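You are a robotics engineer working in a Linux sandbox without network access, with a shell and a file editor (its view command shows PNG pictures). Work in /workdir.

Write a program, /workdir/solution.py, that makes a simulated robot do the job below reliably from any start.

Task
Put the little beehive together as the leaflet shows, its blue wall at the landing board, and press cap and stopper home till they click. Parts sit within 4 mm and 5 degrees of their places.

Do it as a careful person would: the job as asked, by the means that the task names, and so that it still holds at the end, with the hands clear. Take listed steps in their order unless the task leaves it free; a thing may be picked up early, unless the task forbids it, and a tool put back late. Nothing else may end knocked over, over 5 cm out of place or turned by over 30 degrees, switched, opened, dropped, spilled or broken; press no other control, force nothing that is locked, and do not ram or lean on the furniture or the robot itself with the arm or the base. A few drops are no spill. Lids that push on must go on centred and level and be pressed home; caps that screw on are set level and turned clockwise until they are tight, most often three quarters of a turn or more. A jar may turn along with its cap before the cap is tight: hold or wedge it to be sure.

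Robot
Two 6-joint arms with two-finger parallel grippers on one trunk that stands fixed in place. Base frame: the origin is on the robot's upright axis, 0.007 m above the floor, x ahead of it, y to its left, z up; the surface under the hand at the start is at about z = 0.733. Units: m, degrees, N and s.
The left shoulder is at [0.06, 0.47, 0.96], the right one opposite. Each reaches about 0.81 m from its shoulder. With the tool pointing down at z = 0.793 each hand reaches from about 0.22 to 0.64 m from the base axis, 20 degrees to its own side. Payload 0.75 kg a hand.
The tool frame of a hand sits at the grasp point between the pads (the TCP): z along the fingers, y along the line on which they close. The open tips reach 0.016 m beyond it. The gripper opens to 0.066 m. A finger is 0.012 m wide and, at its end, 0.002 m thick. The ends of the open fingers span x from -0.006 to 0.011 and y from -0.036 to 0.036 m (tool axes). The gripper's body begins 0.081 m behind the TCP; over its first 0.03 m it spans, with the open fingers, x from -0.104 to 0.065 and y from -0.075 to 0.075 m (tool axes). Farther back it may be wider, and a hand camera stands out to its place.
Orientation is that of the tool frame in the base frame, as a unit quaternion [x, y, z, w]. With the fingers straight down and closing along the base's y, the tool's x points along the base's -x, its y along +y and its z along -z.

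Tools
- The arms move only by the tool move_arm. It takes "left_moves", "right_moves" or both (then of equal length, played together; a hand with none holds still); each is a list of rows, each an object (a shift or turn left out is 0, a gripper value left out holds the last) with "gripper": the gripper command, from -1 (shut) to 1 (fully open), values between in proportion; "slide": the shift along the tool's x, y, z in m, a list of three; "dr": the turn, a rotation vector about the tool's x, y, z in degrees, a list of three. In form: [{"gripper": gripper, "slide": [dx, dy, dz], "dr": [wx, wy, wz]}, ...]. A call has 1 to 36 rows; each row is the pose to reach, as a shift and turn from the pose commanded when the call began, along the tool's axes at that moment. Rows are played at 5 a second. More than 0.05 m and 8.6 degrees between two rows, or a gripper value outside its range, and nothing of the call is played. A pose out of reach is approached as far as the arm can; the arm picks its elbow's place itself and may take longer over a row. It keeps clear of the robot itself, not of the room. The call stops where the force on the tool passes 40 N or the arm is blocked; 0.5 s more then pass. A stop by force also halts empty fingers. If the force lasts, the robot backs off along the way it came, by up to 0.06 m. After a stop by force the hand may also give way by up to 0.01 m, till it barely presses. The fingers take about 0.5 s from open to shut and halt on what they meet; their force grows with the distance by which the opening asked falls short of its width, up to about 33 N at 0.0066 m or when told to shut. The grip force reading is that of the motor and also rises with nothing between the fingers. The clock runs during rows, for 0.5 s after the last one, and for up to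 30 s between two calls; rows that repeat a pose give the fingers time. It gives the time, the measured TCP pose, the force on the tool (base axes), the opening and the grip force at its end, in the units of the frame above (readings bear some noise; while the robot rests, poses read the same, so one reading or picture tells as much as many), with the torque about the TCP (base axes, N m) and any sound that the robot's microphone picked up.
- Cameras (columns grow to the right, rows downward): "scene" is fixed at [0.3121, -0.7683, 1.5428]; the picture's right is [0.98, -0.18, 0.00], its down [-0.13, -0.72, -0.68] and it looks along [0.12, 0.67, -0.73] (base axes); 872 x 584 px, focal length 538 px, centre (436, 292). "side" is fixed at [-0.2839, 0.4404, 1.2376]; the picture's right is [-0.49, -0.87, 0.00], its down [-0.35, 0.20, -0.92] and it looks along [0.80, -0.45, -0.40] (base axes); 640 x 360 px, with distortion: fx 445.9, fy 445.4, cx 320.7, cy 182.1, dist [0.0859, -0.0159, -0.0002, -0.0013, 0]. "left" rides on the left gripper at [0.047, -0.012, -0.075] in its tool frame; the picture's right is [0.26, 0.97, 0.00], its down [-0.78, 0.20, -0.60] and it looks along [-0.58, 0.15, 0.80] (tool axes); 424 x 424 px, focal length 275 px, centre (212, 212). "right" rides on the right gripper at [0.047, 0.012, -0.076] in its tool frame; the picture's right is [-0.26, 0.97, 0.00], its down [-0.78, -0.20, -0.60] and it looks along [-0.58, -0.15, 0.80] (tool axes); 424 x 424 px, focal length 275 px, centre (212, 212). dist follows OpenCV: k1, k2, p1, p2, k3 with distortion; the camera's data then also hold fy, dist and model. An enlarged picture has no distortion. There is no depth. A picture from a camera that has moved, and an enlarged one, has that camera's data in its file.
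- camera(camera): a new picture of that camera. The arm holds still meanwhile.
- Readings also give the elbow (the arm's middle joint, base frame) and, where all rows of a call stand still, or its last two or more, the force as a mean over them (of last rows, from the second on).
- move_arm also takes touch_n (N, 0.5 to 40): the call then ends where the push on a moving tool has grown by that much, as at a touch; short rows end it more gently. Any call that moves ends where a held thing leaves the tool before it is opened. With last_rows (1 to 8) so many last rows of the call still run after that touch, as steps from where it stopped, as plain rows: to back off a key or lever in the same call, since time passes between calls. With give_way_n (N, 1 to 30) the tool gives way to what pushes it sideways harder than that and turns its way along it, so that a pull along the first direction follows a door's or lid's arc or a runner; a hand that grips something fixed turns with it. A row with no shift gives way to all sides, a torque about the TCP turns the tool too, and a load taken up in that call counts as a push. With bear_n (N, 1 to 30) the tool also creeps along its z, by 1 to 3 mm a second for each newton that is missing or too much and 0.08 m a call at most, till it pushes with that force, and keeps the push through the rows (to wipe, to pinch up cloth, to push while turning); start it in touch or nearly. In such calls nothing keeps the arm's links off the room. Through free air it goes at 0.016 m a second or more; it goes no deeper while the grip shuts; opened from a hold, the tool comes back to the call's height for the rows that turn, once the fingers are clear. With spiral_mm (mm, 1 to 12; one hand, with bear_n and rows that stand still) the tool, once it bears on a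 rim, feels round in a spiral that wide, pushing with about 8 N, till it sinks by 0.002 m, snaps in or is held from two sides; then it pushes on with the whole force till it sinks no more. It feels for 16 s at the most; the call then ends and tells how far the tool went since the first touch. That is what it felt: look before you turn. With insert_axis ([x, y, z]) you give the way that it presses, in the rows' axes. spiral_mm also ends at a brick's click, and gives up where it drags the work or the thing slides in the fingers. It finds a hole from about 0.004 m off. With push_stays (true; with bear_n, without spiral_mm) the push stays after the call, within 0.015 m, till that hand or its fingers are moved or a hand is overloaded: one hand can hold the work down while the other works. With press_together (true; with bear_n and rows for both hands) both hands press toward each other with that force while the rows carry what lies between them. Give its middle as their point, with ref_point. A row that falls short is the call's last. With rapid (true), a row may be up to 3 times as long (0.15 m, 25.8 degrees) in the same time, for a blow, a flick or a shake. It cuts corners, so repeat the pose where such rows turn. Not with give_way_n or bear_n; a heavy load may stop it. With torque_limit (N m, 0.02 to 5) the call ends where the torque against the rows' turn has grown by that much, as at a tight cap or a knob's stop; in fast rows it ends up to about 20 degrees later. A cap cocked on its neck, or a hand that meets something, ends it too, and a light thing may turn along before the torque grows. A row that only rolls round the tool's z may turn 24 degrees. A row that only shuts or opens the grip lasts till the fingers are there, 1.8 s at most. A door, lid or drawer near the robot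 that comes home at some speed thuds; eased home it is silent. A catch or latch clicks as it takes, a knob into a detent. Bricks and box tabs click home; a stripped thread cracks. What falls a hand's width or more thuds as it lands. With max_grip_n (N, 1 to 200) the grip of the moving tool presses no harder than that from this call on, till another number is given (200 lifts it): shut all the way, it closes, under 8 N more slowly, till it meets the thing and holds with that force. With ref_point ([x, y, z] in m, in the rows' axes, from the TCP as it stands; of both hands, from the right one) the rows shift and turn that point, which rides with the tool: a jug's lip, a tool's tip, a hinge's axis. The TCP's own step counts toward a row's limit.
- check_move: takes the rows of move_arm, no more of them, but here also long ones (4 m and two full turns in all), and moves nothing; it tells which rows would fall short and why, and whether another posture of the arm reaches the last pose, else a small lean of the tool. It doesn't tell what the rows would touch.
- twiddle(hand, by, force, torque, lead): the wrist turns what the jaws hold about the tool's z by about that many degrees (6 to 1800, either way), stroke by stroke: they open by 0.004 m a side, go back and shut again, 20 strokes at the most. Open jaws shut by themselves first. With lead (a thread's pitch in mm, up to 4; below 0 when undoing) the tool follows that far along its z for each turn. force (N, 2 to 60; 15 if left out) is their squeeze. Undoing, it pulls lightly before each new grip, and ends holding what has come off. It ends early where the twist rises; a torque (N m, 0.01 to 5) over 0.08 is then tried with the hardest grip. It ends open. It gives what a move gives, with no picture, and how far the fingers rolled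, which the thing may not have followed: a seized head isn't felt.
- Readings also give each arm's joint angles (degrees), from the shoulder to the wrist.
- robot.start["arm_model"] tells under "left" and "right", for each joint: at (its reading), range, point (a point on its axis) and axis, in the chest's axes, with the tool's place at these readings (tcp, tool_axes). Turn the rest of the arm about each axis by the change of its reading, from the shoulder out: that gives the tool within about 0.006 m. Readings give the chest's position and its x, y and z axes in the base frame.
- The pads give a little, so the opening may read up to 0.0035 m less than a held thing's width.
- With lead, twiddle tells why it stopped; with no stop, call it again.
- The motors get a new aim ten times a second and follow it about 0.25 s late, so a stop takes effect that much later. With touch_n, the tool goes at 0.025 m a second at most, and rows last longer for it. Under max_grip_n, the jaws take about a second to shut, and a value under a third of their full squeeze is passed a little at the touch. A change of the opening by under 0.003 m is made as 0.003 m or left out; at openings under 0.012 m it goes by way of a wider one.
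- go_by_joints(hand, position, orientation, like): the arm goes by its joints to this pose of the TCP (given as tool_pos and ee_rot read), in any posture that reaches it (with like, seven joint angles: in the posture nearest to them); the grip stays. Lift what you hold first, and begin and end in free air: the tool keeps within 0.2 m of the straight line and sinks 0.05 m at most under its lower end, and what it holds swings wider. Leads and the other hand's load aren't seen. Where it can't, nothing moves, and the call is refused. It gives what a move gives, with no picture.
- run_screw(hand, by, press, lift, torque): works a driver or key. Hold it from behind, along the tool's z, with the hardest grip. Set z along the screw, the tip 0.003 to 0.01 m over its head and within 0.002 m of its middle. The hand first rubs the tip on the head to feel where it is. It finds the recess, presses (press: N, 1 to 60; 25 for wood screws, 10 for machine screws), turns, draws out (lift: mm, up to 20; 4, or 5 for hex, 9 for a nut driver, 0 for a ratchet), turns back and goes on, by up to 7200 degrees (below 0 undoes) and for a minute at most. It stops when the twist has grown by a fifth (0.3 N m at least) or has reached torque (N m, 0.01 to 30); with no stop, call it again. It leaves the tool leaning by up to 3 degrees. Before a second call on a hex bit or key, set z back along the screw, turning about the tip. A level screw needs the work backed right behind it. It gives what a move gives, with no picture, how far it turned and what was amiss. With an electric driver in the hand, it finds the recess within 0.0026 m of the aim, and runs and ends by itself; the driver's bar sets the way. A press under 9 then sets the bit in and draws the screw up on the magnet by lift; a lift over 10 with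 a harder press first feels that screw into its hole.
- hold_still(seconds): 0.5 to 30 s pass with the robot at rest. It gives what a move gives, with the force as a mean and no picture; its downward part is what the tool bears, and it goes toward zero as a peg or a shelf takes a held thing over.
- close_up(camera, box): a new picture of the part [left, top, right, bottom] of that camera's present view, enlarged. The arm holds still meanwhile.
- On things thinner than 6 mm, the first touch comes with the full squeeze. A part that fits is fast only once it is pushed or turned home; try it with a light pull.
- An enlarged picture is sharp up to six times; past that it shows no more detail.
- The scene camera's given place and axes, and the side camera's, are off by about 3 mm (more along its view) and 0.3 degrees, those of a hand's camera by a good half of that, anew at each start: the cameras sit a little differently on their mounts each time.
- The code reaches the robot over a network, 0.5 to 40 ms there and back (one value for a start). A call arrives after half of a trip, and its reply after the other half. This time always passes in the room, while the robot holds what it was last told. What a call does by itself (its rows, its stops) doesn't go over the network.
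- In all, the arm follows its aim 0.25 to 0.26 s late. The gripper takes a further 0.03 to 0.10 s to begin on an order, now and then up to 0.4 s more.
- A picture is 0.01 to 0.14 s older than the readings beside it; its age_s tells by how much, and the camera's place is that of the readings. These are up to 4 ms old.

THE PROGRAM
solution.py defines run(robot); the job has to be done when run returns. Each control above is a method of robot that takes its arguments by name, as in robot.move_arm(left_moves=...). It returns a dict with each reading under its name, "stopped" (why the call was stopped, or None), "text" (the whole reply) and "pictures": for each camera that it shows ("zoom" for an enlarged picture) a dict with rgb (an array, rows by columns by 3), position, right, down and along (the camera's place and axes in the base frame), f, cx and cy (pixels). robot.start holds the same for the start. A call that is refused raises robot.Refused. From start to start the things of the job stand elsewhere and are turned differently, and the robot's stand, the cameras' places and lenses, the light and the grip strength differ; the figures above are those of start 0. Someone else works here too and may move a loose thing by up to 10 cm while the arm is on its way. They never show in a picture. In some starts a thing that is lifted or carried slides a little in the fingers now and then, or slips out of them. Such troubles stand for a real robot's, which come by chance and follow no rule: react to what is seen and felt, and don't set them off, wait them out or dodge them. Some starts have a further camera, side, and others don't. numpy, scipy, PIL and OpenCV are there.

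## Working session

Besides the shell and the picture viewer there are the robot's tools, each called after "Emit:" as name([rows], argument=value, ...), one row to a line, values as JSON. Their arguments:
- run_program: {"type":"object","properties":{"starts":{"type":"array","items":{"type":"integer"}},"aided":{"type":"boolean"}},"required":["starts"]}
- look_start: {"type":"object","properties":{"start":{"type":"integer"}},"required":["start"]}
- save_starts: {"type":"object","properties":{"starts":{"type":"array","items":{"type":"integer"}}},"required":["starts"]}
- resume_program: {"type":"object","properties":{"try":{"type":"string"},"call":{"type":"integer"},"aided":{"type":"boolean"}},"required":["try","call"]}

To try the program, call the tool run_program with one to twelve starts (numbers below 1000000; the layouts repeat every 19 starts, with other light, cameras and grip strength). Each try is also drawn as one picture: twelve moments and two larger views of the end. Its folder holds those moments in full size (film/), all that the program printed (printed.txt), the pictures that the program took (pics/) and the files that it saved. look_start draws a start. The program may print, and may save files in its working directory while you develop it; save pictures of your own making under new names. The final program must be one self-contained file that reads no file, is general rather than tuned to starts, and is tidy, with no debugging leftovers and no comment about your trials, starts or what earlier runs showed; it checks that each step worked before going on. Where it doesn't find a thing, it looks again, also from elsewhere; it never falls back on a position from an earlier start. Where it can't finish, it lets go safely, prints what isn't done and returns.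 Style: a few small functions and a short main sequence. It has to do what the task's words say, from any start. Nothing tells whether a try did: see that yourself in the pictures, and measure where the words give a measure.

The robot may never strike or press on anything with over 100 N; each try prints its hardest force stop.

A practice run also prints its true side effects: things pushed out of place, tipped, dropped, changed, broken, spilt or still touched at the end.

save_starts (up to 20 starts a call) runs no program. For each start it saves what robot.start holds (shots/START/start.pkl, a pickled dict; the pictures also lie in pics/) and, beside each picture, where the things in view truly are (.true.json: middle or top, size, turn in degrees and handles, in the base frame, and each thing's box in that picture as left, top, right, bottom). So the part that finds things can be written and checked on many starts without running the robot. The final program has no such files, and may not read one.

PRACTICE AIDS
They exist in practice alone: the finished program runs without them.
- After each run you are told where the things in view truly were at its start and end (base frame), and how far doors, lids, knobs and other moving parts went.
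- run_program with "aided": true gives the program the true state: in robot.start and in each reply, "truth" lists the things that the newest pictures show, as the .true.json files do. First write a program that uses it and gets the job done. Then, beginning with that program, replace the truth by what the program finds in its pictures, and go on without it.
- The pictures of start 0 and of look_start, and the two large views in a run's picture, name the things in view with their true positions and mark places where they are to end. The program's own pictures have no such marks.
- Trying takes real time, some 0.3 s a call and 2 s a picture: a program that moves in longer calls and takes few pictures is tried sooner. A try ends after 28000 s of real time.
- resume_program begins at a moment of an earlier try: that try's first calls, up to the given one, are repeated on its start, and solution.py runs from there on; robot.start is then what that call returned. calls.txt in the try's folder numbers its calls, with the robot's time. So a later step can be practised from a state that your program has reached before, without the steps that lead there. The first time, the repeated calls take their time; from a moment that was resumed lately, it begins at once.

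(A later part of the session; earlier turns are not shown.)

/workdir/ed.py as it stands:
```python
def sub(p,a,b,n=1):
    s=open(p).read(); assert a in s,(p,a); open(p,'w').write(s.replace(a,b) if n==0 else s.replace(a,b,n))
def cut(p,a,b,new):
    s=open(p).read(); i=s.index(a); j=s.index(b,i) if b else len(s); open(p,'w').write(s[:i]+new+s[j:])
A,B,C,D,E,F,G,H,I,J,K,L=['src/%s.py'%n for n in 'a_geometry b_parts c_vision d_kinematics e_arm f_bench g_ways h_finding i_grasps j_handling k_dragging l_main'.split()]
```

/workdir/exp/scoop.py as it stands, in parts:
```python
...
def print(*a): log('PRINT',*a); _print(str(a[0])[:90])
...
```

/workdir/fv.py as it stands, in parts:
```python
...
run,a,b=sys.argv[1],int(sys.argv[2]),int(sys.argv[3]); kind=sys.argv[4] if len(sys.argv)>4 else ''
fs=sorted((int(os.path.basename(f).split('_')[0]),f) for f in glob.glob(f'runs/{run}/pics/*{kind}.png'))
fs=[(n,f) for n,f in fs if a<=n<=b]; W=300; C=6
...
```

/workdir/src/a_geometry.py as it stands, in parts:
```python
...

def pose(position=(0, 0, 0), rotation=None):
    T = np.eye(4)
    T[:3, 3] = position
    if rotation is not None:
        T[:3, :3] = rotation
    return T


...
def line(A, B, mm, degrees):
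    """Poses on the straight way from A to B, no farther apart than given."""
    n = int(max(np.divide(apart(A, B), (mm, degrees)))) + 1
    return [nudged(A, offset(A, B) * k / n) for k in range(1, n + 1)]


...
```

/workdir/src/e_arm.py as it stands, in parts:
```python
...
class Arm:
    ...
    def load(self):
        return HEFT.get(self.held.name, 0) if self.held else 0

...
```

```bash
cd /workdir && sed -n 1,124p src/b_parts.py
```

```text
# ---------------------------------------------------------------- the parts (millimetres)

COLOURS = {  # brightness against the mat, log(red / green), log(blue / green), and their spreads
    "mat": (0.0, -0.10, -0.27, 0.5, 0.06, 0.08), "oak": (-0.1, 0.36, -0.54, 0.4, 0.08, 0.17),
    "pine": (0.3, 0.25, -0.42, 0.4, 0.07, 0.13), "blue": (-0.1, -0.23, 0.07, 0.4, 0.14, 0.11),
    "white": (0.4, 0.08, -0.13, 0.4, 0.07, 0.10), "brown": (-0.6, 0.32, -0.30, 0.35, 0.11, 0.12),
    "yellow": (0.0, 0.27, -1.15, 0.6, 0.14, 0.42), "green": (-0.1, -0.42, -0.42, 0.4, 0.18, 0.16),
    "red": (-0.3, 0.95, -0.18, 0.5, 0.40, 0.15), "pink": (0.1, 0.58, 0.11, 0.5, 0.20, 0.10),
    "zinc": (0.3, 0.03, -0.04, 0.45, 0.08, 0.12), "black": (-1.0, 0.09, -0.13, 0.5, 0.10, 0.19),
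    "mesh": (-0.1, 0.08, -0.12, 0.8, 0.08, 0.10), "hole": (-0.9, 0.05, -0.35, 0.6, 0.16, 0.25),
    "bore": (-0.6, 0.62, 0.10, 0.5, 0.20, 0.10), "robot": (-0.7, 0.07, -0.10, 0.5, 0.08, 0.10),
}
PAINTS, HUES = list(COLOURS), np.float32(list(COLOURS.values()))
SIGNS = list(itertools.product((-1, 1), (-1, 1)))


def floor_shape():
    solids = [box(115, 77, (16, 30), "oak"), box(50, (-104, -77), (22, 30), "oak")]
    solids += [box((80 * s, 110 * s), 77, (0, 16), "oak") for s in (-1, 1)]
    post = (((92.9, 115), (54.9, 77)), ((87, 115), (68.2, 77)), ((106.2, 115), (49, 77)), ((87, 95.8), (49, 57.8)))
    solids += [box(np.multiply(x, sx), np.multiply(y, sy), (30, 135), "oak", 1.5) for sx, sy in SIGNS for x, y in post]
    return Shape(solids)


def long_wall_shape(paint):
    """The notched ledge is on the +y side, the rails for a slide on the -y side."""
    solids = [box(92.5, 5, (0, 105), paint), box(86, (5, 13), (78.3, 86.8), "pine")]
    solids += [box((max(x - 7.5, -86), min(x + 7.5, 86)), (5, 13), (86.8, 93.6), "pine", 2)
               for x in 35 * (np.arange(6) - 2.5)]
    for s in (-1, 1):
        solids += [box((22.4 * s, 28.4 * s), (-13, -5), (1.1, 48.5), "zinc"),
                   box((17 * s, 28.4 * s), (-13, -9), (1.1, 48.5), "zinc")]
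    return Shape(solids)


def frame_shape():
    bars = [box(7.9, (40 * s, 46 * s), (0, 76.4), "pine") for s in (-1, 1)]
    return Shape([box(9.5, 56.5, (76.4, 85), "pine"), box(7.9, 46, (0, 6), "pine"), box(1.5, 40, (6, 76.4), "yellow"), *bars])


def feeder_shape():
    solids = [box(12, 46, (0, 3), "black")]
    for s in (-1, 1):
        solids += [box((9.5 * s, 12 * s), 46, (0, 85), "black"), box(12, (43 * s, 46 * s), (0, 85), "black"),
                   box(9.4, (46 * s, 56.5 * s), (76.4, 85), "black")]
    return Shape(solids)


def wall_rack_shape():
    """Only the nearest pocket is hollow, for a finger to go in."""
    wood = ((105.2, (-82.4, 65)), (105.2, (-103.4, -94)), ((55.3, 105.2), (-94, -82.4)), ((-105.2, -55.3), (-94, -82.4)))
    pockets = ((55.3, (-52.1, -40.5)), (93.3, 5.8), (29.2, (-13.8, 0)), (93.3, (44.3, 55.9)), (29.2, (36.3, 50)))
    return Shape([*(box(x, y, (0, 20), "brown") for x, y in wood), *(box(x, y, (19, 20.02), "hole") for x, y in pockets)])


def slide_shape(paint, *openings):
    return Shape([box(22, (-3, 0), (0, 80), paint), box(7.5, (-17.6, -3), (64, 79.7), paint),
                  *(box(x, (-3.02, 0.02), z, look) for x, z, look in openings)])


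SHAPES = {
    "floor": floor_shape(),
    "blue wall": long_wall_shape("blue"),
    "white wall": long_wall_shape("white"),
    "end wall": Shape([plate(54.5, 5, 105, "pine", 1.5)]),
    "yellow slide": slide_shape("yellow", *((12, (z, z + 4), "hole") for z in (4, 10, 16))),
    "green slide": slide_shape("green", (15, (11, 47), "mesh")),
    "feeder": feeder_shape(),
    "slab": Shape([plate(7.6, 39, 76, "white", 2)]),
    "frame": frame_shape(),
    "crown board": Shape([box(95, 48, (0, 4.7), "pine"), box(86, 57, (0, 4.7), "pine"),
                          box((13.2, 26.6), 25.7, (4.7, 22.7), "brown", 1),
                          disc(7, (4, 4.72), "mat", -17.5), disc(9.1, (4, 4.72), "mat", 70)]),
    "cage": Shape([disc(6.4, (0, 51.5), "yellow", taper=1.3), disc(13.1, (51.5, 62.3), "yellow"), disc(5.9, (62.3, 70), "yellow")]),
    "stopper": Shape([disc(8.8, (0, 4.7), "red", taper=1.1), disc(12.5, (4.7, 17.2), "red", bevel=1)]),
    "cap": Shape([disc(10.6, (0, 14), "pink", bevel=1), disc(6.6, (-0.02, 1), "bore")]),
    "roof": Shape([box(126, 88, (44.5, 47.5), "zinc"), box(123.3, 85.4, (0, 44.5), "blue"),
                   box(39.5, 7.6, (47.5, 67.3), "brown", 1)]),
    "wall rack": wall_rack_shape(),
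    "holder": Shape([box(100, 24.5, (0, 25.5), "brown"), box((62.5, 77.5), 7.5, (20, 25.52), "hole"),
                     *(box((x - 23, x + 23), (3.2, 7.8), (20, 25.52), "hole") for x in (-68, 2))]),
    "frame rack": Shape([box((-244.3, 18), 58, (0, 20), "brown")]),
}
STANDS = ("floor", "wall rack", "frame rack", "holder")
HIVE = Shape([box(115, 82, (0, 135), "oak")])
STOCK = {
    "wall rack": [("white wall", shift(0, 50.1, 6)), ("blue wall", shift(0, 0, 6)),
                  ("end wall", shift(0, -46.3, 6)), ("end wall", shift(0, -88.2, 6))],
    "frame rack": [("slab", shift(0, 0, 6)), *(("frame", shift(-93.1 - 44.1 * k, 0, 6)) for k in range(4))],
}
SLOTS = {  # where else parts may be stowed
    "frame rack": [("feeder", shift(-46, 0, 6))],
    "holder": [*(("cage", shift(x, 0, 6)) for x in (-70, 70)),
               *((name, shift(x, 0, 6) @ turn("z", yaw) @ shift(y=7))
                 for name in ("yellow slide", "green slide") for x in (-68, 0, 68) for yaw in (0, 180))],
}
LONG_WALL_PINCHES = [("y", 10, grid((-70, -35, 0, 35, 70), 0, 95) + grid((-78, 78), 0, (20, 60)))]
SLIDE_PINCHES = [("x", 15, grid(0, (-9, -12.5), 70)), ("x", 44, grid(0, -5.5, (45, 68)) + grid(0, -2.5, 74) + grid(0, -1.5, (12, 40))),
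                 ("y", 3, grid((-15, 15), -1.5, (27, 54))), ("z", 15.7, grid(0, -9, 72))]
PINCHES = {  # the axis along which the fingers close, the width between them (none to push) and the points between their tips
    "floor": [(axis, 28, grid((-101, 101), (-63, 63), 118)) for axis in "xy"],
    "wall rack": [("y", 9.4, grid((-40, 0, 40), -98.7, 11)),
                  ("round", 0, grid((-70, 0, 70), (-116, 78), 8) + grid((-118, 118), (-75, -19, 37), 8)
                   + grid((-68, 68), 0, 25) + grid((-30, 30), (-88.2, -46.3), 25))],
    "blue wall": LONG_WALL_PINCHES, "white wall": LONG_WALL_PINCHES,
    "end wall": [("y", 10, grid((-40, -20, 0, 20, 40), 0, 90) + grid((-42, 42), 0, (24, 55, 72)))],
    "yellow slide": SLIDE_PINCHES, "green slide": SLIDE_PINCHES,
    "feeder": [("x", 24, grid(0, (-34, -17, 0, 17, 34), 78) + grid(0, (-34, 34), (14, 45)))],
    "slab": [("x", 15.2, grid(0, (-27, -13, 0, 13, 27), 67.5) + grid(0, (-27, 27), (12, 38)))],
    "frame": [("x", 19, grid(0, (-40, -20, 0, 20, 40), 74)), ("x", 15.8, grid(0, (-39, 39), (12, 45)))],
    "crown board": [("x", 13.4, grid(19.9, (-15, 0, 15), 12)), ("z", 4.7, grid((-60, -10), (-44, 44), 2.35))],
    "cage": [("round", 26.2, grid(0, 0, 57)), ("round", 12.8, grid(0, 0, 25))],
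    "stopper": [("round", 25, grid(0, 0, 11))],
    "cap": [("round", 21.2, grid(0, 0, 7))],
    "roof": [("y", 15.2, grid((-28, -14, 0, 14, 28), 0, 55))],
}
LEDGE_PINCHES = [("z", 8.5, grid((-35, 0, 35), 8, 82.5)), ("x", 56.8, grid(0, -8, 40))]
SHALLOW_PINCHES = {  # for parts that lie flat
    "blue wall": LEDGE_PINCHES, "white wall": LEDGE_PINCHES,
    "feeder": [("z", 8.6, grid((-2, 2), (-53, 53), 80.7)), ("y", 3, grid(0, (-44.5, 44.5), 80))],
    "frame": [("z", 8.6, grid((-4.5, 4.5), (-28, 0, 28), 80.7)), ("y", 6, grid((-4, 4), (-43, 43), (20, 50)))],
}
HEFT = {"floor": 4.5, "wall rack": 4, "blue wall": 1.2, "white wall": 1.2, "end wall": 0.7, "feeder": 0.7, "slab": 1.0,
        "frame": 0.5, "crown board": 0.7, "roof": 3.0}  # newtons; the other parts weigh next to nothing
```

```bash
cd /workdir && cat > top.py <<'E'
"""top.py RUN:x,y,yaw,zwall ... : rectified first/last film frames, wall rack's true start outline (red) and fitted end pose (cyan)"""
import sys, json, glob, numpy as np, cv2
from PIL import Image
tiles=[]
for arg in sys.argv[1:]:
    run,v=arg.split(':'); x0,y0,yaw,zw=map(float,v.split(','))
    d=glob.glob(f'runs/{run}')[0]; cam=json.load(open(d+'/pics/000_scene.json'))
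    z=zw-0.0525-0.006+0.02
    R=np.array([cam[k] for k in('right','down','along')]); p=np.array(cam['position'])
    s=0.0015
    X,Y=np.mgrid[x0+0.17:x0-0.42:-s, y0+0.3:y0-0.42:-s]
    P=(np.stack([X,Y,X*0+z],-1)-p)@R.T
    u=cam['cx']+cam['f']*P[...,0]/P[...,2]; w=cam['cy']+cam['f']*P[...,1]/P[...,2]
    F=sorted(glob.glob(d+'/film/*.png')); row=[]
    px=lambda q:np.c_[(y0+0.3-q[:,1])/s,(x0+0.17-q[:,0])/s]
    def rect(x,y,a):
        c,n=np.cos(np.radians(a)),np.sin(np.radians(a))
        return px(np.array([[-1,-1],[1,-1],[1,1],[-1,1]])*[.1052,.1034]@np.array([[c,n],[-n,c]])+[x,y])
    for f in (F[0],F[-1]):
        im=np.array(Image.open(f).convert('RGB')); H,W=im.shape[:2]; k=min(W/(2*cam['cx']),H/(2*cam['cy']))
        t=cv2.remap(im,np.float32((u-cam['cx'])*k+W/2-.5),np.float32((w-cam['cy'])*k+H/2-.5),cv2.INTER_CUBIC)
        if f==F[-1]:
            L=np.log(t.astype(np.float32)+10); brown=np.float32((L[...,0]-L[...,1]>0.17)&(t[...,0]<135))*2-1
            best=(-9e9,)
            for a in range(-60,61,2):
                m=np.zeros((221,221),np.float32); r=rect(x0,y0,yaw+a); cv2.fillConvexPoly(m,np.int32(np.rint(r-r.mean(0)+110)),1)
                sc=cv2.filter2D(brown,-1,m,borderType=cv2.BORDER_CONSTANT); sc[np.hypot(X-x0,Y-y0)>0.15]=-9e9
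                i=np.unravel_index(sc.argmax(),sc.shape); best=max(best,(sc[i]/m.sum(),X[i],Y[i],a))
            print(run,'fit %.2f shift %.0f mm turn %d'%(best[0],1e3*np.hypot(best[1]-x0,best[2]-y0),best[3]))
        t=np.uint8(np.clip(t*1.5,0,255))
        cv2.polylines(t,[np.int32(rect(x0,y0,yaw))],True,(255,0,0),1)
        if f==F[-1]: cv2.polylines(t,[np.int32(rect(best[1],best[2],yaw+best[3]))],True,(0,255,255),1)
        cv2.putText(t,run[-3:],(5,20),0,0.6,(255,255,0),2); cv2.line(t,(5,35),(5+int(.05/s),35),(255,255,0),2); row.append(t[:392,:478])
    tiles.append(np.hstack(row))
while len(tiles)%2: tiles.append(tiles[0]*0)
Image.fromarray(np.vstack([np.hstack(tiles[i:i+2]) for i in range(0,len(tiles),2)])).save('v/a.jpg',quality=88)
E
python3 top.py 072_start208:.51,.35,-70,.791 072_start209:.584,.265,-83,.803 072_start210:.569,.512,-70,.807 072_start211:.633,-.023,-88,.794 072_start212:.655,.182,-95,.801 072_start213:.606,.207,-78,.804
```

```text
072_start208 fit 0.61 shift 19 mm turn 4
072_start209 fit 0.68 shift 34 mm turn 10
072_start210 fit -0.01 shift 28 mm turn 0
072_start211 fit 0.55 shift 30 mm turn -12
072_start212 fit 0.81 shift 42 mm turn 22
072_start213 fit 0.71 shift 32 mm turn 6
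```

View /workdir/v/a.jpg

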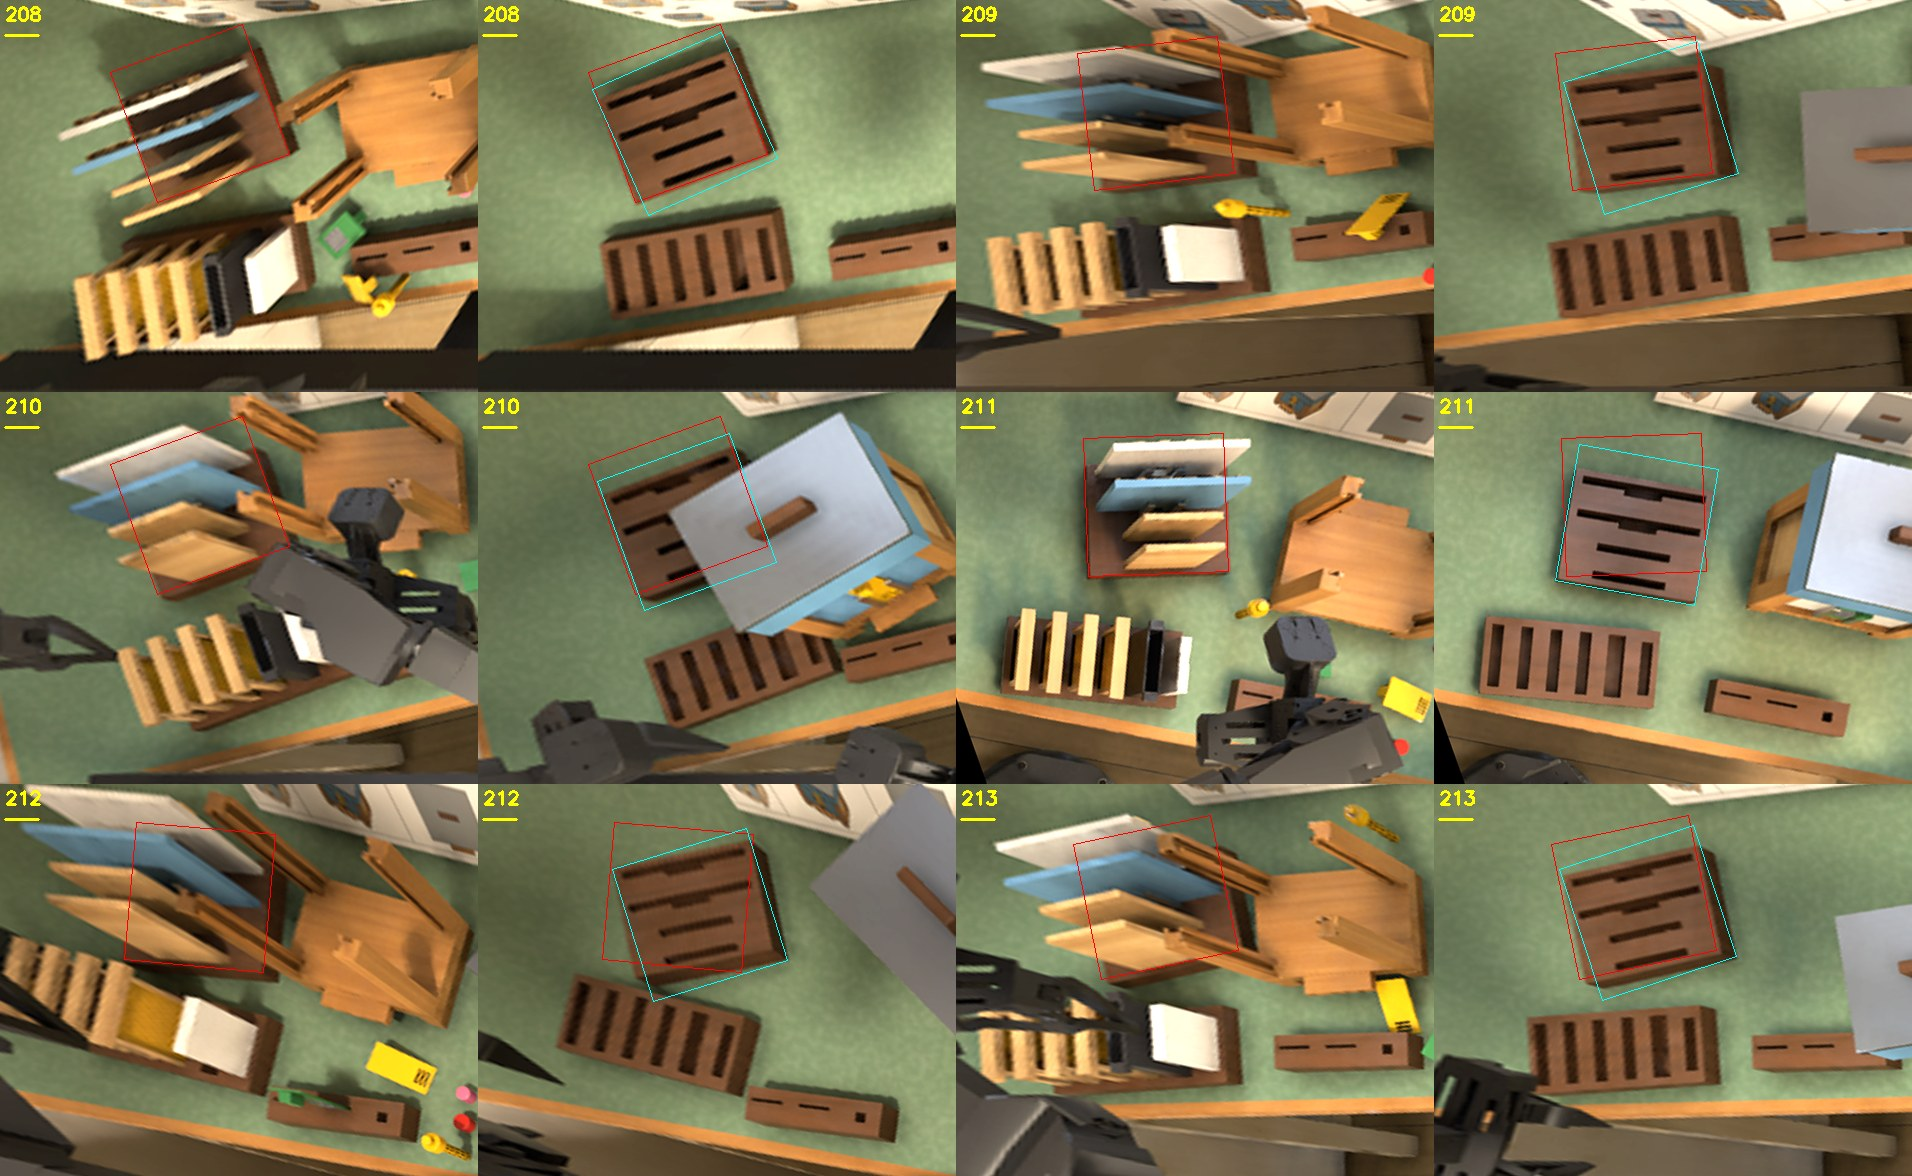

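```bash
cd /workdir && python3 - <<'E'
from ed import *
sub('top.py',"*[.1052,.1034]","*[.1052,.0842]")
sub('top.py',"    z=zw-","    x0+=.0192*np.sin(np.radians(yaw)); y0-=.0192*np.cos(np.radians(yaw))\n    z=zw-")
E
python3 top.py 072_start208:.51,.35,-70,.791 072_start209:.584,.265,-83,.803 072_start210:.569,.512,-70,.807 072_start211:.633,-.023,-88,.794 072_start212:.655,.182,-95,.801 072_start213:.606,.207,-78,.804; for s in 204 205 207; do ls runs/070_start$s/film | wc -l; head -c 600 runs/070_start$s/printed.txt; done; grep -n "LEAFLET = " -A22 src/*.py | cut -c1-200; grep -n "class Place" -A40 src/i_grasps.py | cut -c1-200
```

```text
072_start208 fit 0.95 shift 5 mm turn 2
072_start209 fit 1.00 shift 18 mm turn 0
072_start210 fit 0.18 shift 11 mm turn 2
072_start211 fit 0.89 shift 28 mm turn -12
072_start212 fit 1.00 shift 29 mm turn 14
072_start213 fit 1.00 shift 16 mm turn 0
12
the wall rack is not where it was
The hive is put together.
12
the feeder has shifted in the fingers
The hive is put together.
12
The hive is put together.
src/i_grasps.py:234:LEAFLET = [
src/i_grasps.py-235-    Place("white wall", [BACK], 105, 105), Place("blue wall", [FRONT], 105, 105),
src/i_grasps.py-236-    *(Place("end wall", ways(2, shift(x, 0, 30) @ turn("z", 90)), 105, 105) for x in (-101, 101)),
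src/i_grasps.py-237-    Place("yellow slide", [FRONT @ shift(y=-5.5)], 48, 48, drop=28),
src/i_grasps.py-238-    Place("green slide", [BACK @ shift(y=-5.5)], 48, 48, drop=28),
src/i_grasps.py-239-    Place("feeder", ways(2, shift(70, 0, 40.4)), 95, 18.6),
src/i_grasps.py-240-    Place("slab", ways(2, shift(70, 0, 43.4)), 82, 82, drop=18),
src/i_grasps.py-241-    *(Place("frame", ways(2, shift(x, 0, 40.4)), 95, 18.6) for x in (-70, 35, -35, 0)),
src/i_grasps.py-242-    Place("crown board", [shift(0, 0, 125.4)], 10, 10),
src/i_grasps.py-243-    Place("cage", ways(12, shift(-17.5, 0, 78.6)), 52, 52),
src/i_grasps.py-244-    Place("stopper", ways(12, shift(70, 0, 125.4)), 4.7, 4.7, clicks=True),
src/i_grasps.py-245-    Place("cap", ways(12, shift(-17.5, 0, 141)), 8, 8, clicks=True),
src/i_grasps.py-246-    Place("roof", ways(2, shift(0, 0, 122.5)), 32.5, 12.5),
src/i_grasps.py-247-]
204:class Place:
205-    """Where a part goes: one of several equal seats, on the hive's floor or on the table.
206-
207-    Heights over the seat (mm): at entry the part reaches the hive, at mouth the fit gets close, at drop it is let go.
208-    """
209-
210-    def __init__(self, name, seats, entry, mouth=0, drop=0, clicks=False):
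211-        self.name, self.seats, self.entry, self.mouth, self.drop, self.clicks = name, seats, entry, mouth, drop, clicks
212-        slide = "slide" in name  # a slide comes down well clear of its wall, and then with its foot along it
213-        self.stand_off, self.lean = shift(y=-14 * slide), shift(y=0.6 * slide) @ turn("x", 1.5 * slide)
214-        self.base, self.part = None, None  # the floor that it is on, and the part that has been set in it
215-        corners = SHAPES[name].corners
216-        self.feet = corners[np.abs(corners[:, 2] / MM - (76.4 if name in ("feeder", "frame") else 0)) < 1]
217-
218-    def poses(self):
219-        return [seat if self.base is None else self.base.T @ seat for seat in self.seats]
220-
221-    def holds(self, part):
222-        """Whether the part sits in one of the seats; a round one may be turned any way, and the slab is loose in its feeder."""
223-        axes, slack = slice(2 if len(self.seats) > 2 else 0, 3), (9 if self.name == "slab" else 3.8) * MM
224-        return any(np.linalg.norm(apply(seat, part.shape.middle) - part.middle) < slack
225-                   and (apply(part.T, self.feet) - apply(seat, self.feet))[:, 2].max() < 1.1 * slack
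226-                   and np.linalg.norm((seat - part.T)[:3, axes], axis=0).max() < 4.8 * DEG for seat in self.poses())
227-
228-
229-def ways(count, seat):
230-    return [seat @ turn("z", 360 * k / count) for k in range(count)]
231-
232-
233-FRONT, BACK = shift(0, -63, 30), shift(0, 63, 30) @ turn("z", 180)
234-LEAFLET = [
235-    Place("white wall", [BACK], 105, 105), Place("blue wall", [FRONT], 105, 105),
236-    *(Place("end wall", ways(2, shift(x, 0, 30) @ turn("z", 90)), 105, 105) for x in (-101, 101)),
237-    Place("yellow slide", [FRONT @ shift(y=-5.5)], 48, 48, drop=28),
238-    Place("green slide", [BACK @ shift(y=-5.5)], 48, 48, drop=28),
239-    Place("feeder", ways(2, shift(70, 0, 40.4)), 95, 18.6),
240-    Place("slab", ways(2, shift(70, 0, 43.4)), 82, 82, drop=18),
241-    *(Place("frame", ways(2, shift(x, 0, 40.4)), 95, 18.6) for x in (-70, 35, -35, 0)),
242-    Place("crown board", [shift(0, 0, 125.4)], 10, 10),
243-    Place("cage", ways(12, shift(-17.5, 0, 78.6)), 52, 52),
244-    Place("stopper", ways(12, shift(70, 0, 125.4)), 4.7, 4.7, clicks=True),
```

Emit:
save_starts(starts=[202,203,204,205,207])

```text
shots/202: start.pkl, pics/000_scene.true.json, pics/000_right.true.json, pics/000_left.true.json, pics/000_side.true.json
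shots/203: start.pkl, pics/000_scene.true.json, pics/000_right.true.json, pics/000_left.true.json, pics/000_side.true.json
shots/204: start.pkl, pics/000_scene.true.json, pics/000_right.true.json, pics/000_left.true.json, pics/000_side.true.json
shots/205: start.pkl, pics/000_scene.true.json, pics/000_right.true.json, pics/000_left.true.json, pics/000_side.true.json
shots/207: start.pkl, pics/000_scene.true.json, pics/000_right.true.json, pics/000_left.true.json, pics/000_side.true.json
```

```bash
cd /workdir && cat > /tmp/e.py <<'E'
import numpy as np
names="floor blue white end end yellow green frame frame frame frame feeder slab crown cage roof".split()
D={208:"0.399 -0.282 0.8 -76;0.351 -0.293 0.815 -76;0.474 -0.263 0.815 104;0.388 -0.18 0.815 -166;0.437 -0.376 0.815 -166;0.337 -0.297 0.803 -76;0.488 -0.259 0.803 104;0.413 -0.278 0.815 104;0.405 -0.243 0.815 104;0.421 -0.311 0.815 104;0.395 -0.21 0.815 104;0.43 -0.345 0.815 104;0.432 -0.345 0.815 104;0.412 -0.278 0.869 -76;0.408 -0.262 0.846 153;0.412 -0.278 0.89 104",
209:"0.473 -0.31 0.812 -87;0.424 -0.312 0.827 -87;0.55 -0.305 0.827 93;0.482 -0.208 0.827 -177;0.492 -0.41 0.827 3;0.41 -0.312 0.815 -87;0.564 -0.304 0.815 93;0.486 -0.308 0.827 -87;0.485 -0.273 0.827 93;0.49 -0.343 0.827 93;0.484 -0.238 0.827 93;0.491 -0.378 0.827 -87;0.493 -0.378 0.827 -87;0.488 -0.308 0.881 -87;0.487 -0.29 0.858 -123;0.488 -0.308 0.902 93",
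210:"0.488 0.211 0.816 -60;0.446 0.186 0.831 -60;0.555 0.249 0.831 120;0.45 0.305 0.831 30;0.551 0.13 0.831 30;0.433 0.179 0.819 -60;0.568 0.257 0.819 120;0.502 0.218 0.831 -60;0.483 0.248 0.831 120;0.519 0.187 0.831 120;0.466 0.278 0.831 120;0.537 0.157 0.831 -60;0.535 0.155 0.831 -60;0.502 0.218 0.885 -60;0.492 0.233 0.862 68;0.5 0.219 0.906 -60",
211:"0.547 -0.325 0.803 78;0.596 -0.336 0.818 78;0.473 -0.309 0.818 -102;0.513 -0.421 0.818 168;0.556 -0.224 0.818 168;0.61 -0.338 0.805 78;0.458 -0.306 0.805 -102;0.519 -0.39 0.818 -102;0.542 -0.288 0.818 -102;0.526 -0.356 0.818 -102;0.535 -0.322 0.818 -102;0.551 -0.254 0.818 -102;0.55 -0.255 0.817 -102;0.534 -0.322 0.872 77;0.529 -0.34 0.848 111;0.534 -0.323 0.892 78",
212:"0.489 -0.332 0.81 -135;0.455 -0.297 0.825 -135;0.543 -0.386 0.825 45;0.571 -0.271 0.825 135;0.427 -0.413 0.825 -45;0.445 -0.287 0.812 -135;0.553 -0.397 0.812 45;0.549 -0.293 0.825 44;0.475 -0.367 0.825 -135;0.524 -0.317 0.825 -135;0.498 -0.341 0.825 -136;0.45 -0.391 0.825 45;0.451 -0.39 0.824 -135;0.5 -0.342 0.879 -135;0.513 -0.329 0.855 91;0.5 -0.342 0.899 -136",
213:"0.43 -0.388 0.813 -81;0.381 -0.395 0.828 -81;0.506 -0.374 0.828 99;0.427 -0.286 0.828 -171;0.461 -0.485 0.828 9;0.367 -0.398 0.815 -81;0.52 -0.372 0.815 99;0.445 -0.384 0.828 -80;0.439 -0.351 0.828 -80;0.451 -0.419 0.828 -80;0.433 -0.316 0.828 -81;0.456 -0.454 0.828 -80;0.456 -0.454 0.827 -80;0.444 -0.384 0.882 -81;0.441 -0.367 0.858 9;0.443 -0.386 0.902 99"}
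for s,t in D.items():
    A=np.array([r.split() for r in t.split(';')],float); f=A[0]
    c=((A[:,0]-f[0])+1j*(A[:,1]-f[1]))*np.exp(-1j*np.radians(f[3]))*1e3-13.5j
    print(s,' '.join(f"{n}({v.real:.0f},{v.imag:.0f},{(a[2]-f[2])*1e3+67.5:.0f})" for n,v,a in list(zip(names,c,A))[1:]))
E
python3 /tmp/e.py; for d in runs/070_start20* runs/072_*; do echo $d clicks: $(grep -ci click $d/calls.txt); done; grep -i click runs/072_start208/calls.txt | cut -c1-250; tail -3 runs/072_start208/calls.txt | cut -c1-250
```

```text
208 blue(-1,-63,82) white(-0,64,82) end(-102,1,82) end(100,1,82) yellow(-0,-77,70) green(-1,78,70) frame(-0,1,82) frame(-36,2,82) frame(33,1,82) frame(-71,0,82) feeder(69,1,82) slab(69,3,82) crown(-1,0,136) cage(-17,0,113) roof(-1,0,157)
209 blue(-1,-63,82) white(-1,64,82) end(-101,1,82) end(101,0,82) yellow(-1,-77,70) green(-1,78,70) frame(-1,-0,82) frame(-36,0,82) frame(34,2,82) frame(-71,1,82) feeder(69,1,82) slab(69,3,82) crown(-1,2,136) cage(-19,2,113) roof(-1,2,157)
210 blue(1,-62,83) white(1,64,83) end(-100,1,83) end(102,1,83) yellow(0,-77,70) green(0,79,70) frame(1,2,83) frame(-35,1,83) frame(36,1,83) frame(-69,1,83) feeder(71,2,83) slab(72,-1,83) crown(1,2,137) cage(-17,1,114) roof(-1,1,158)
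211 blue(-1,-64,82) white(0,62,82) end(-101,-0,82) end(101,-1,82) yellow(0,-78,70) green(0,78,70) frame(-69,0,82) frame(35,-1,82) frame(-35,1,82) frame(0,-1,82) feeder(70,-3,82) slab(69,-2,81) crown(0,-0,136) cage(-18,1,112) roof(-1,-0,156)
212 blue(-1,-62,82) white(-0,63,82) end(-101,1,82) end(101,-0,82) yellow(-1,-76,70) green(1,78,70) frame(-70,1,82) frame(35,1,82) frame(-35,1,82) frame(0,-1,82) feeder(69,1,82) slab(68,1,81) crown(-1,1,136) cage(-19,1,112) roof(-1,1,156)
213 blue(-1,-63,83) white(-2,64,83) end(-101,-1,83) end(101,2,83) yellow(0,-77,70) green(-2,78,70) frame(-2,2,83) frame(-35,1,83) frame(34,2,83) frame(-71,1,83) feeder(69,2,83) slab(69,2,82) crown(-2,1,137) cage(-19,1,113) roof(0,-0,157)
runs/070_start202 clicks: 0
runs/070_start203 clicks: 0
runs/070_start204 clicks: 0
runs/070_start205 clicks: 0
runs/070_start206 clicks: 0
runs/070_start207 clicks: 0
runs/072_start208 clicks: 0
runs/072_start209 clicks: 0
runs/072_start210 clicks: 0
runs/072_start211 clicks: 0
runs/072_start212 clicks: 0
runs/072_start213 clicks: 0
1612 1318.9 s close_up
1613 1319.0 s close_up
1614 1322.6 s move_arm
```

```bash
cd /workdir && cat > /tmp/e.py <<'E'
import json,glob,subprocess
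args=[]
for s in (202,203,204,205,207):
    for f in glob.glob(f'shots/{s}/pics/*.true.json'):
        t=json.load(open(f)); t=t if isinstance(t,list) else t.get('things',t.get('truth'))
        b=[x for x in t if 'blue' in x['name']]
        if b:
            b=b[0]; m=b['middle']; yaw=[v for k,v in b.items() if 'turn' in k][0]
            args.append(f"070_start{s}:{m[0]},{m[1]},{yaw},{m[2]}"); break
print(args); subprocess.run(['python3','top.py',*args])
E
python3 /tmp/e.py; cp v/a.jpg v/b.jpg
cat > caps.py <<'E'
"""caps.py RUN... : the last close views of cap and stopper"""
import sys,glob,numpy as np,cv2,re
from PIL import Image
tiles=[]
for run in sys.argv[1:]:
    P=sorted(glob.glob(f'runs/*_start{run}')[-1:] and glob.glob(sorted(glob.glob(f'runs/*_start{run}'))[-1]+'/pics/*_zoom.png'),key=lambda p:int(re.findall(r'(\d+)_zoom',p)[0]))[-70:]
    got={}
    for p in P:
        im=np.array(Image.open(p).convert('RGB')); L=np.log(im[::3,::3].astype(np.float32)+10); a,b=L[...,0]-L[...,1],L[...,2]-L[...,1]
        scene=im.shape[1]>im.shape[0]*1.2
        if scene and ((a>.4)&(b>0.0)).mean()>0.002: got['cap']=p
    p=got.get('cap',P[-1]); t=cv2.resize(np.array(Image.open(p).convert('RGB')),(480,322)); cv2.putText(t,run+' '+p.split('/')[-1],(5,20),0,.6,(255,255,0),2); tiles.append(t)
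while len(tiles)%3: tiles.append(tiles[0]*0)
Image.fromarray(np.vstack([np.hstack(tiles[i:i+3]) for i in range(0,len(tiles),3)])).save('v/a.jpg',quality=88)
E
python3 caps.py 204 205 207 208 209 210 211 212 213
```

```text
Traceback (most recent call last):
  File "/tmp/e.py", line 8, in <module>
    b=b[0]; m=b['middle']; yaw=[v for k,v in b.items() if 'turn' in k][0]
              ~^^^^^^^^^^
KeyError: 'middle'
```

View /workdir/v/a.jpg

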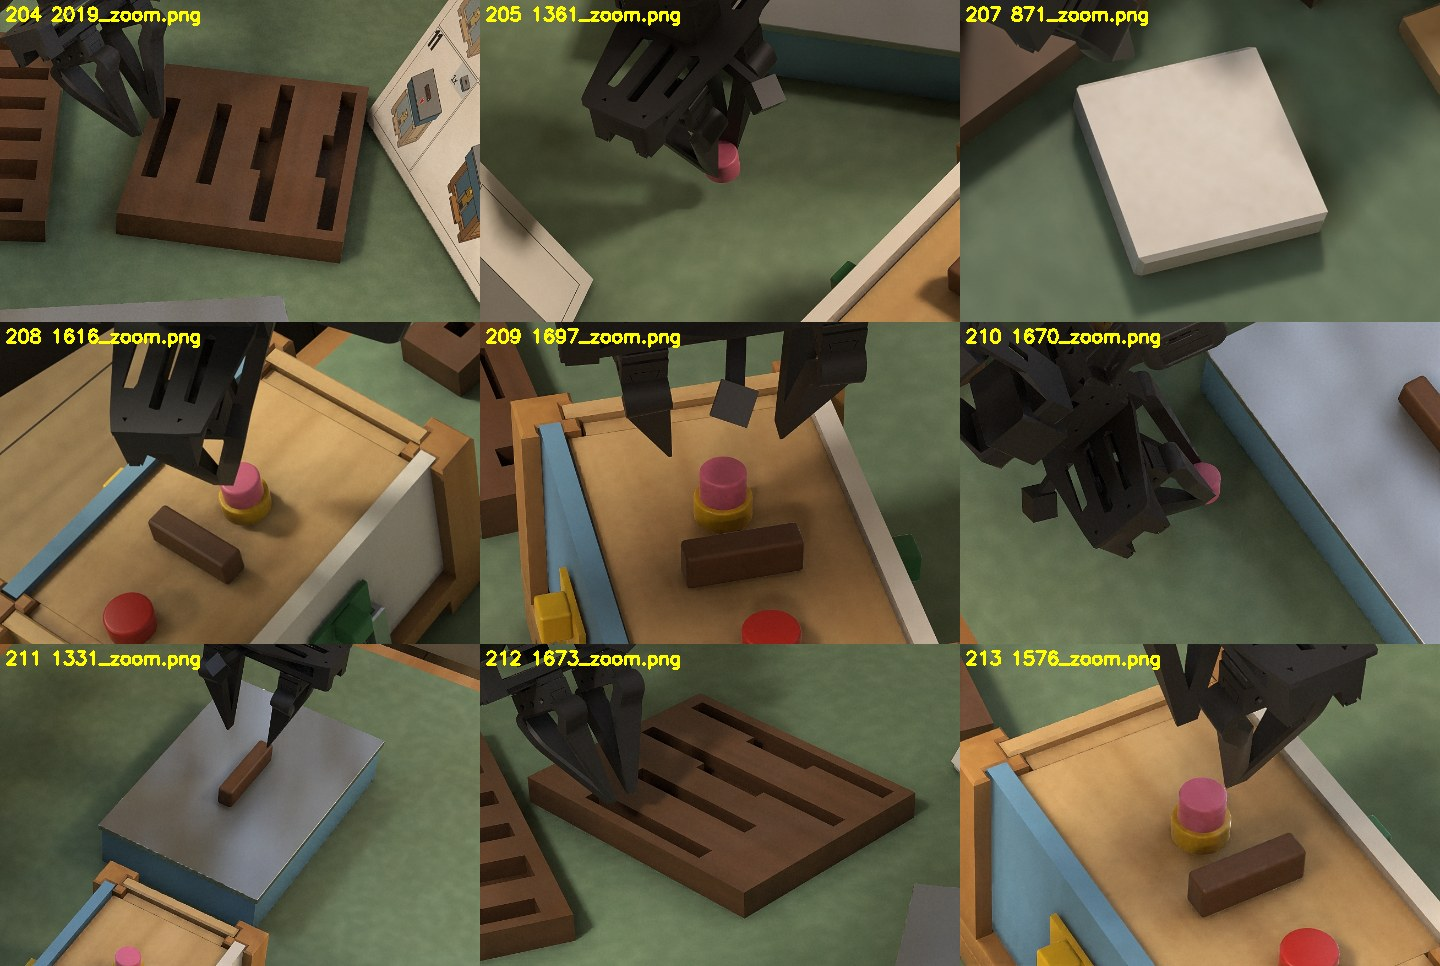

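View /workdir/v/b.jpg

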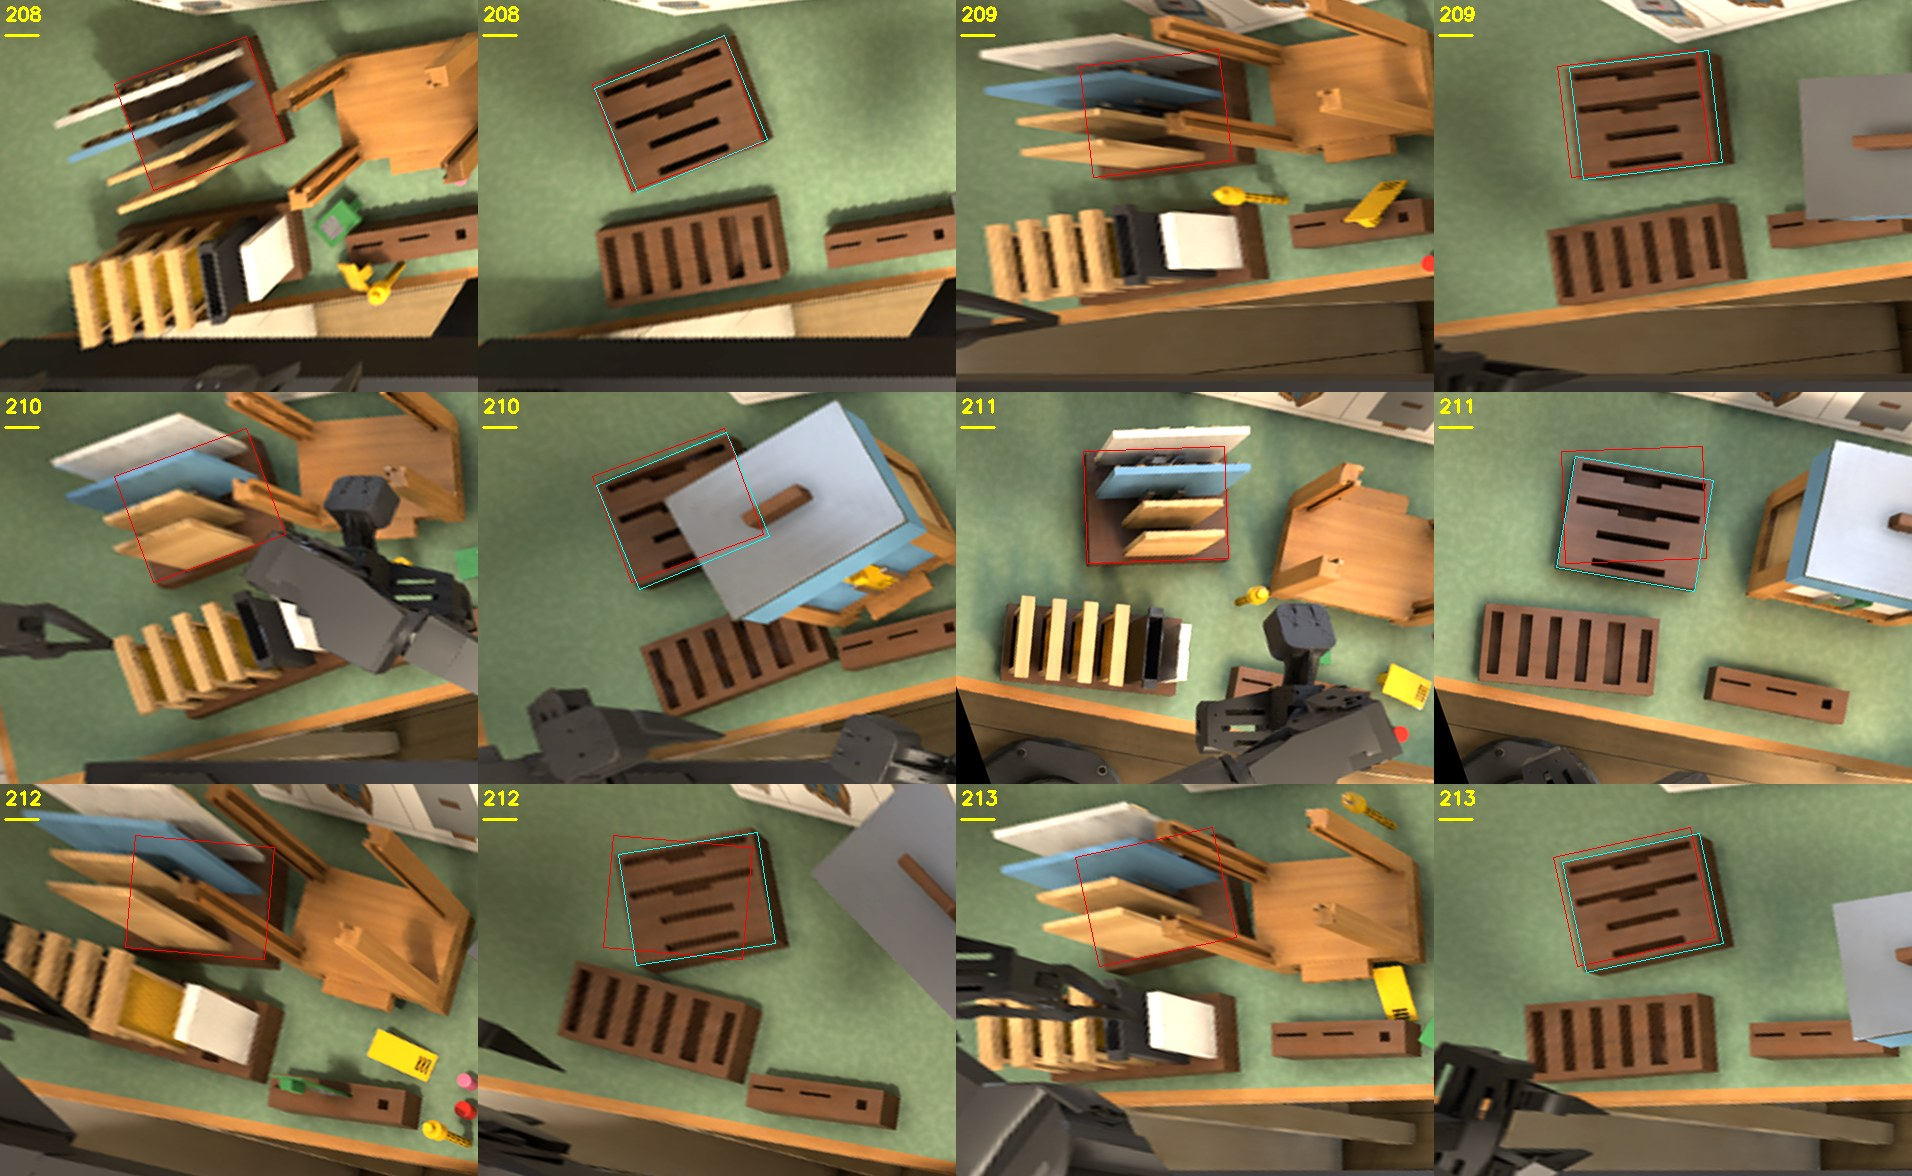

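```bash
cd /workdir && head -c 400 shots/204/pics/000_scene.true.json; echo; sed -i "s/m=b\['middle'\]/m=[v for k,v in b.items() if k.startswith(('middle','pos','cent'))][0]/" /tmp/e.py; python3 /tmp/e.py; cp v/a.jpg v/b.jpg
cat > caps.py <<'E'
"""caps.py RUN... : the last close views of cap and stopper"""
import sys,glob,numpy as np,cv2,re
from PIL import Image
tiles=[]
for run in sys.argv[1:]:
    P=sorted(glob.glob(f'runs/{run}/pics/*_zoom.png'),key=lambda p:-int(re.findall(r'(\d+)_zoom',p)[0]))[:400]
    for p in P:
        im=Image.open(p)
        if im.size[0]<im.size[1]*1.2: continue
        im=np.array(im.convert('RGB')); L=np.log(im[::3,::3].astype(np.float32)+10); a,b=L[...,0]-L[...,1],L[...,2]-L[...,1]
        if ((a>.35)&(b>0.0)).mean()>0.003 and ((a>.15)&(b<-.25)).mean()>.3: break
    t=cv2.resize(np.array(Image.open(p).convert('RGB')),(480,322)); cv2.putText(t,run[-3:]+' '+p.split('/')[-1],(5,20),0,.6,(255,255,0),2); tiles.append(t)
while len(tiles)%3: tiles.append(tiles[0]*0)
Image.fromarray(np.vstack([np.hstack(tiles[i:i+3]) for i in range(0,len(tiles),3)])).save('v/a.jpg',quality=88)
E
python3 caps.py 070_start202 070_start203 070_start204 070_start205 070_start207 072_start210 072_start211 072_start212
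```

```text
{"time_s": 0.0, "things": [{"name": "hive floor", "centre": [0.691, -0.15, 0.812], "size": [0.23, 0.181, 0.135], "yaw": 179.0, "tilt": 0, "foot_top_z": [0.744, 0.879], "box": [442, 208, 574, 314]}, {"name": "blue front wall", "centre": [0.732, 0.138, 0.803], "size": [0.185, 0.026, 0.105], "yaw": -89.0, "tilt": 0, "foot_top_z": [0.75, 0.855], "box": [480, 146, 505, 218]}, {"name": "white back wall"Traceback (most recent call last):
  File "/tmp/e.py", line 8, in <module>
    b=b[0]; m=[v for k,v in b.items() if k.startswith(('middle','pos','cent'))][0]; yaw=[v for k,v in b.items() if 'turn' in k][0]
                                                                                        ~~~~~~~~~~~~~~~~~~~~~~~~~~~~~~~~~~~~~~~^^^
IndexError: list index out of range
```

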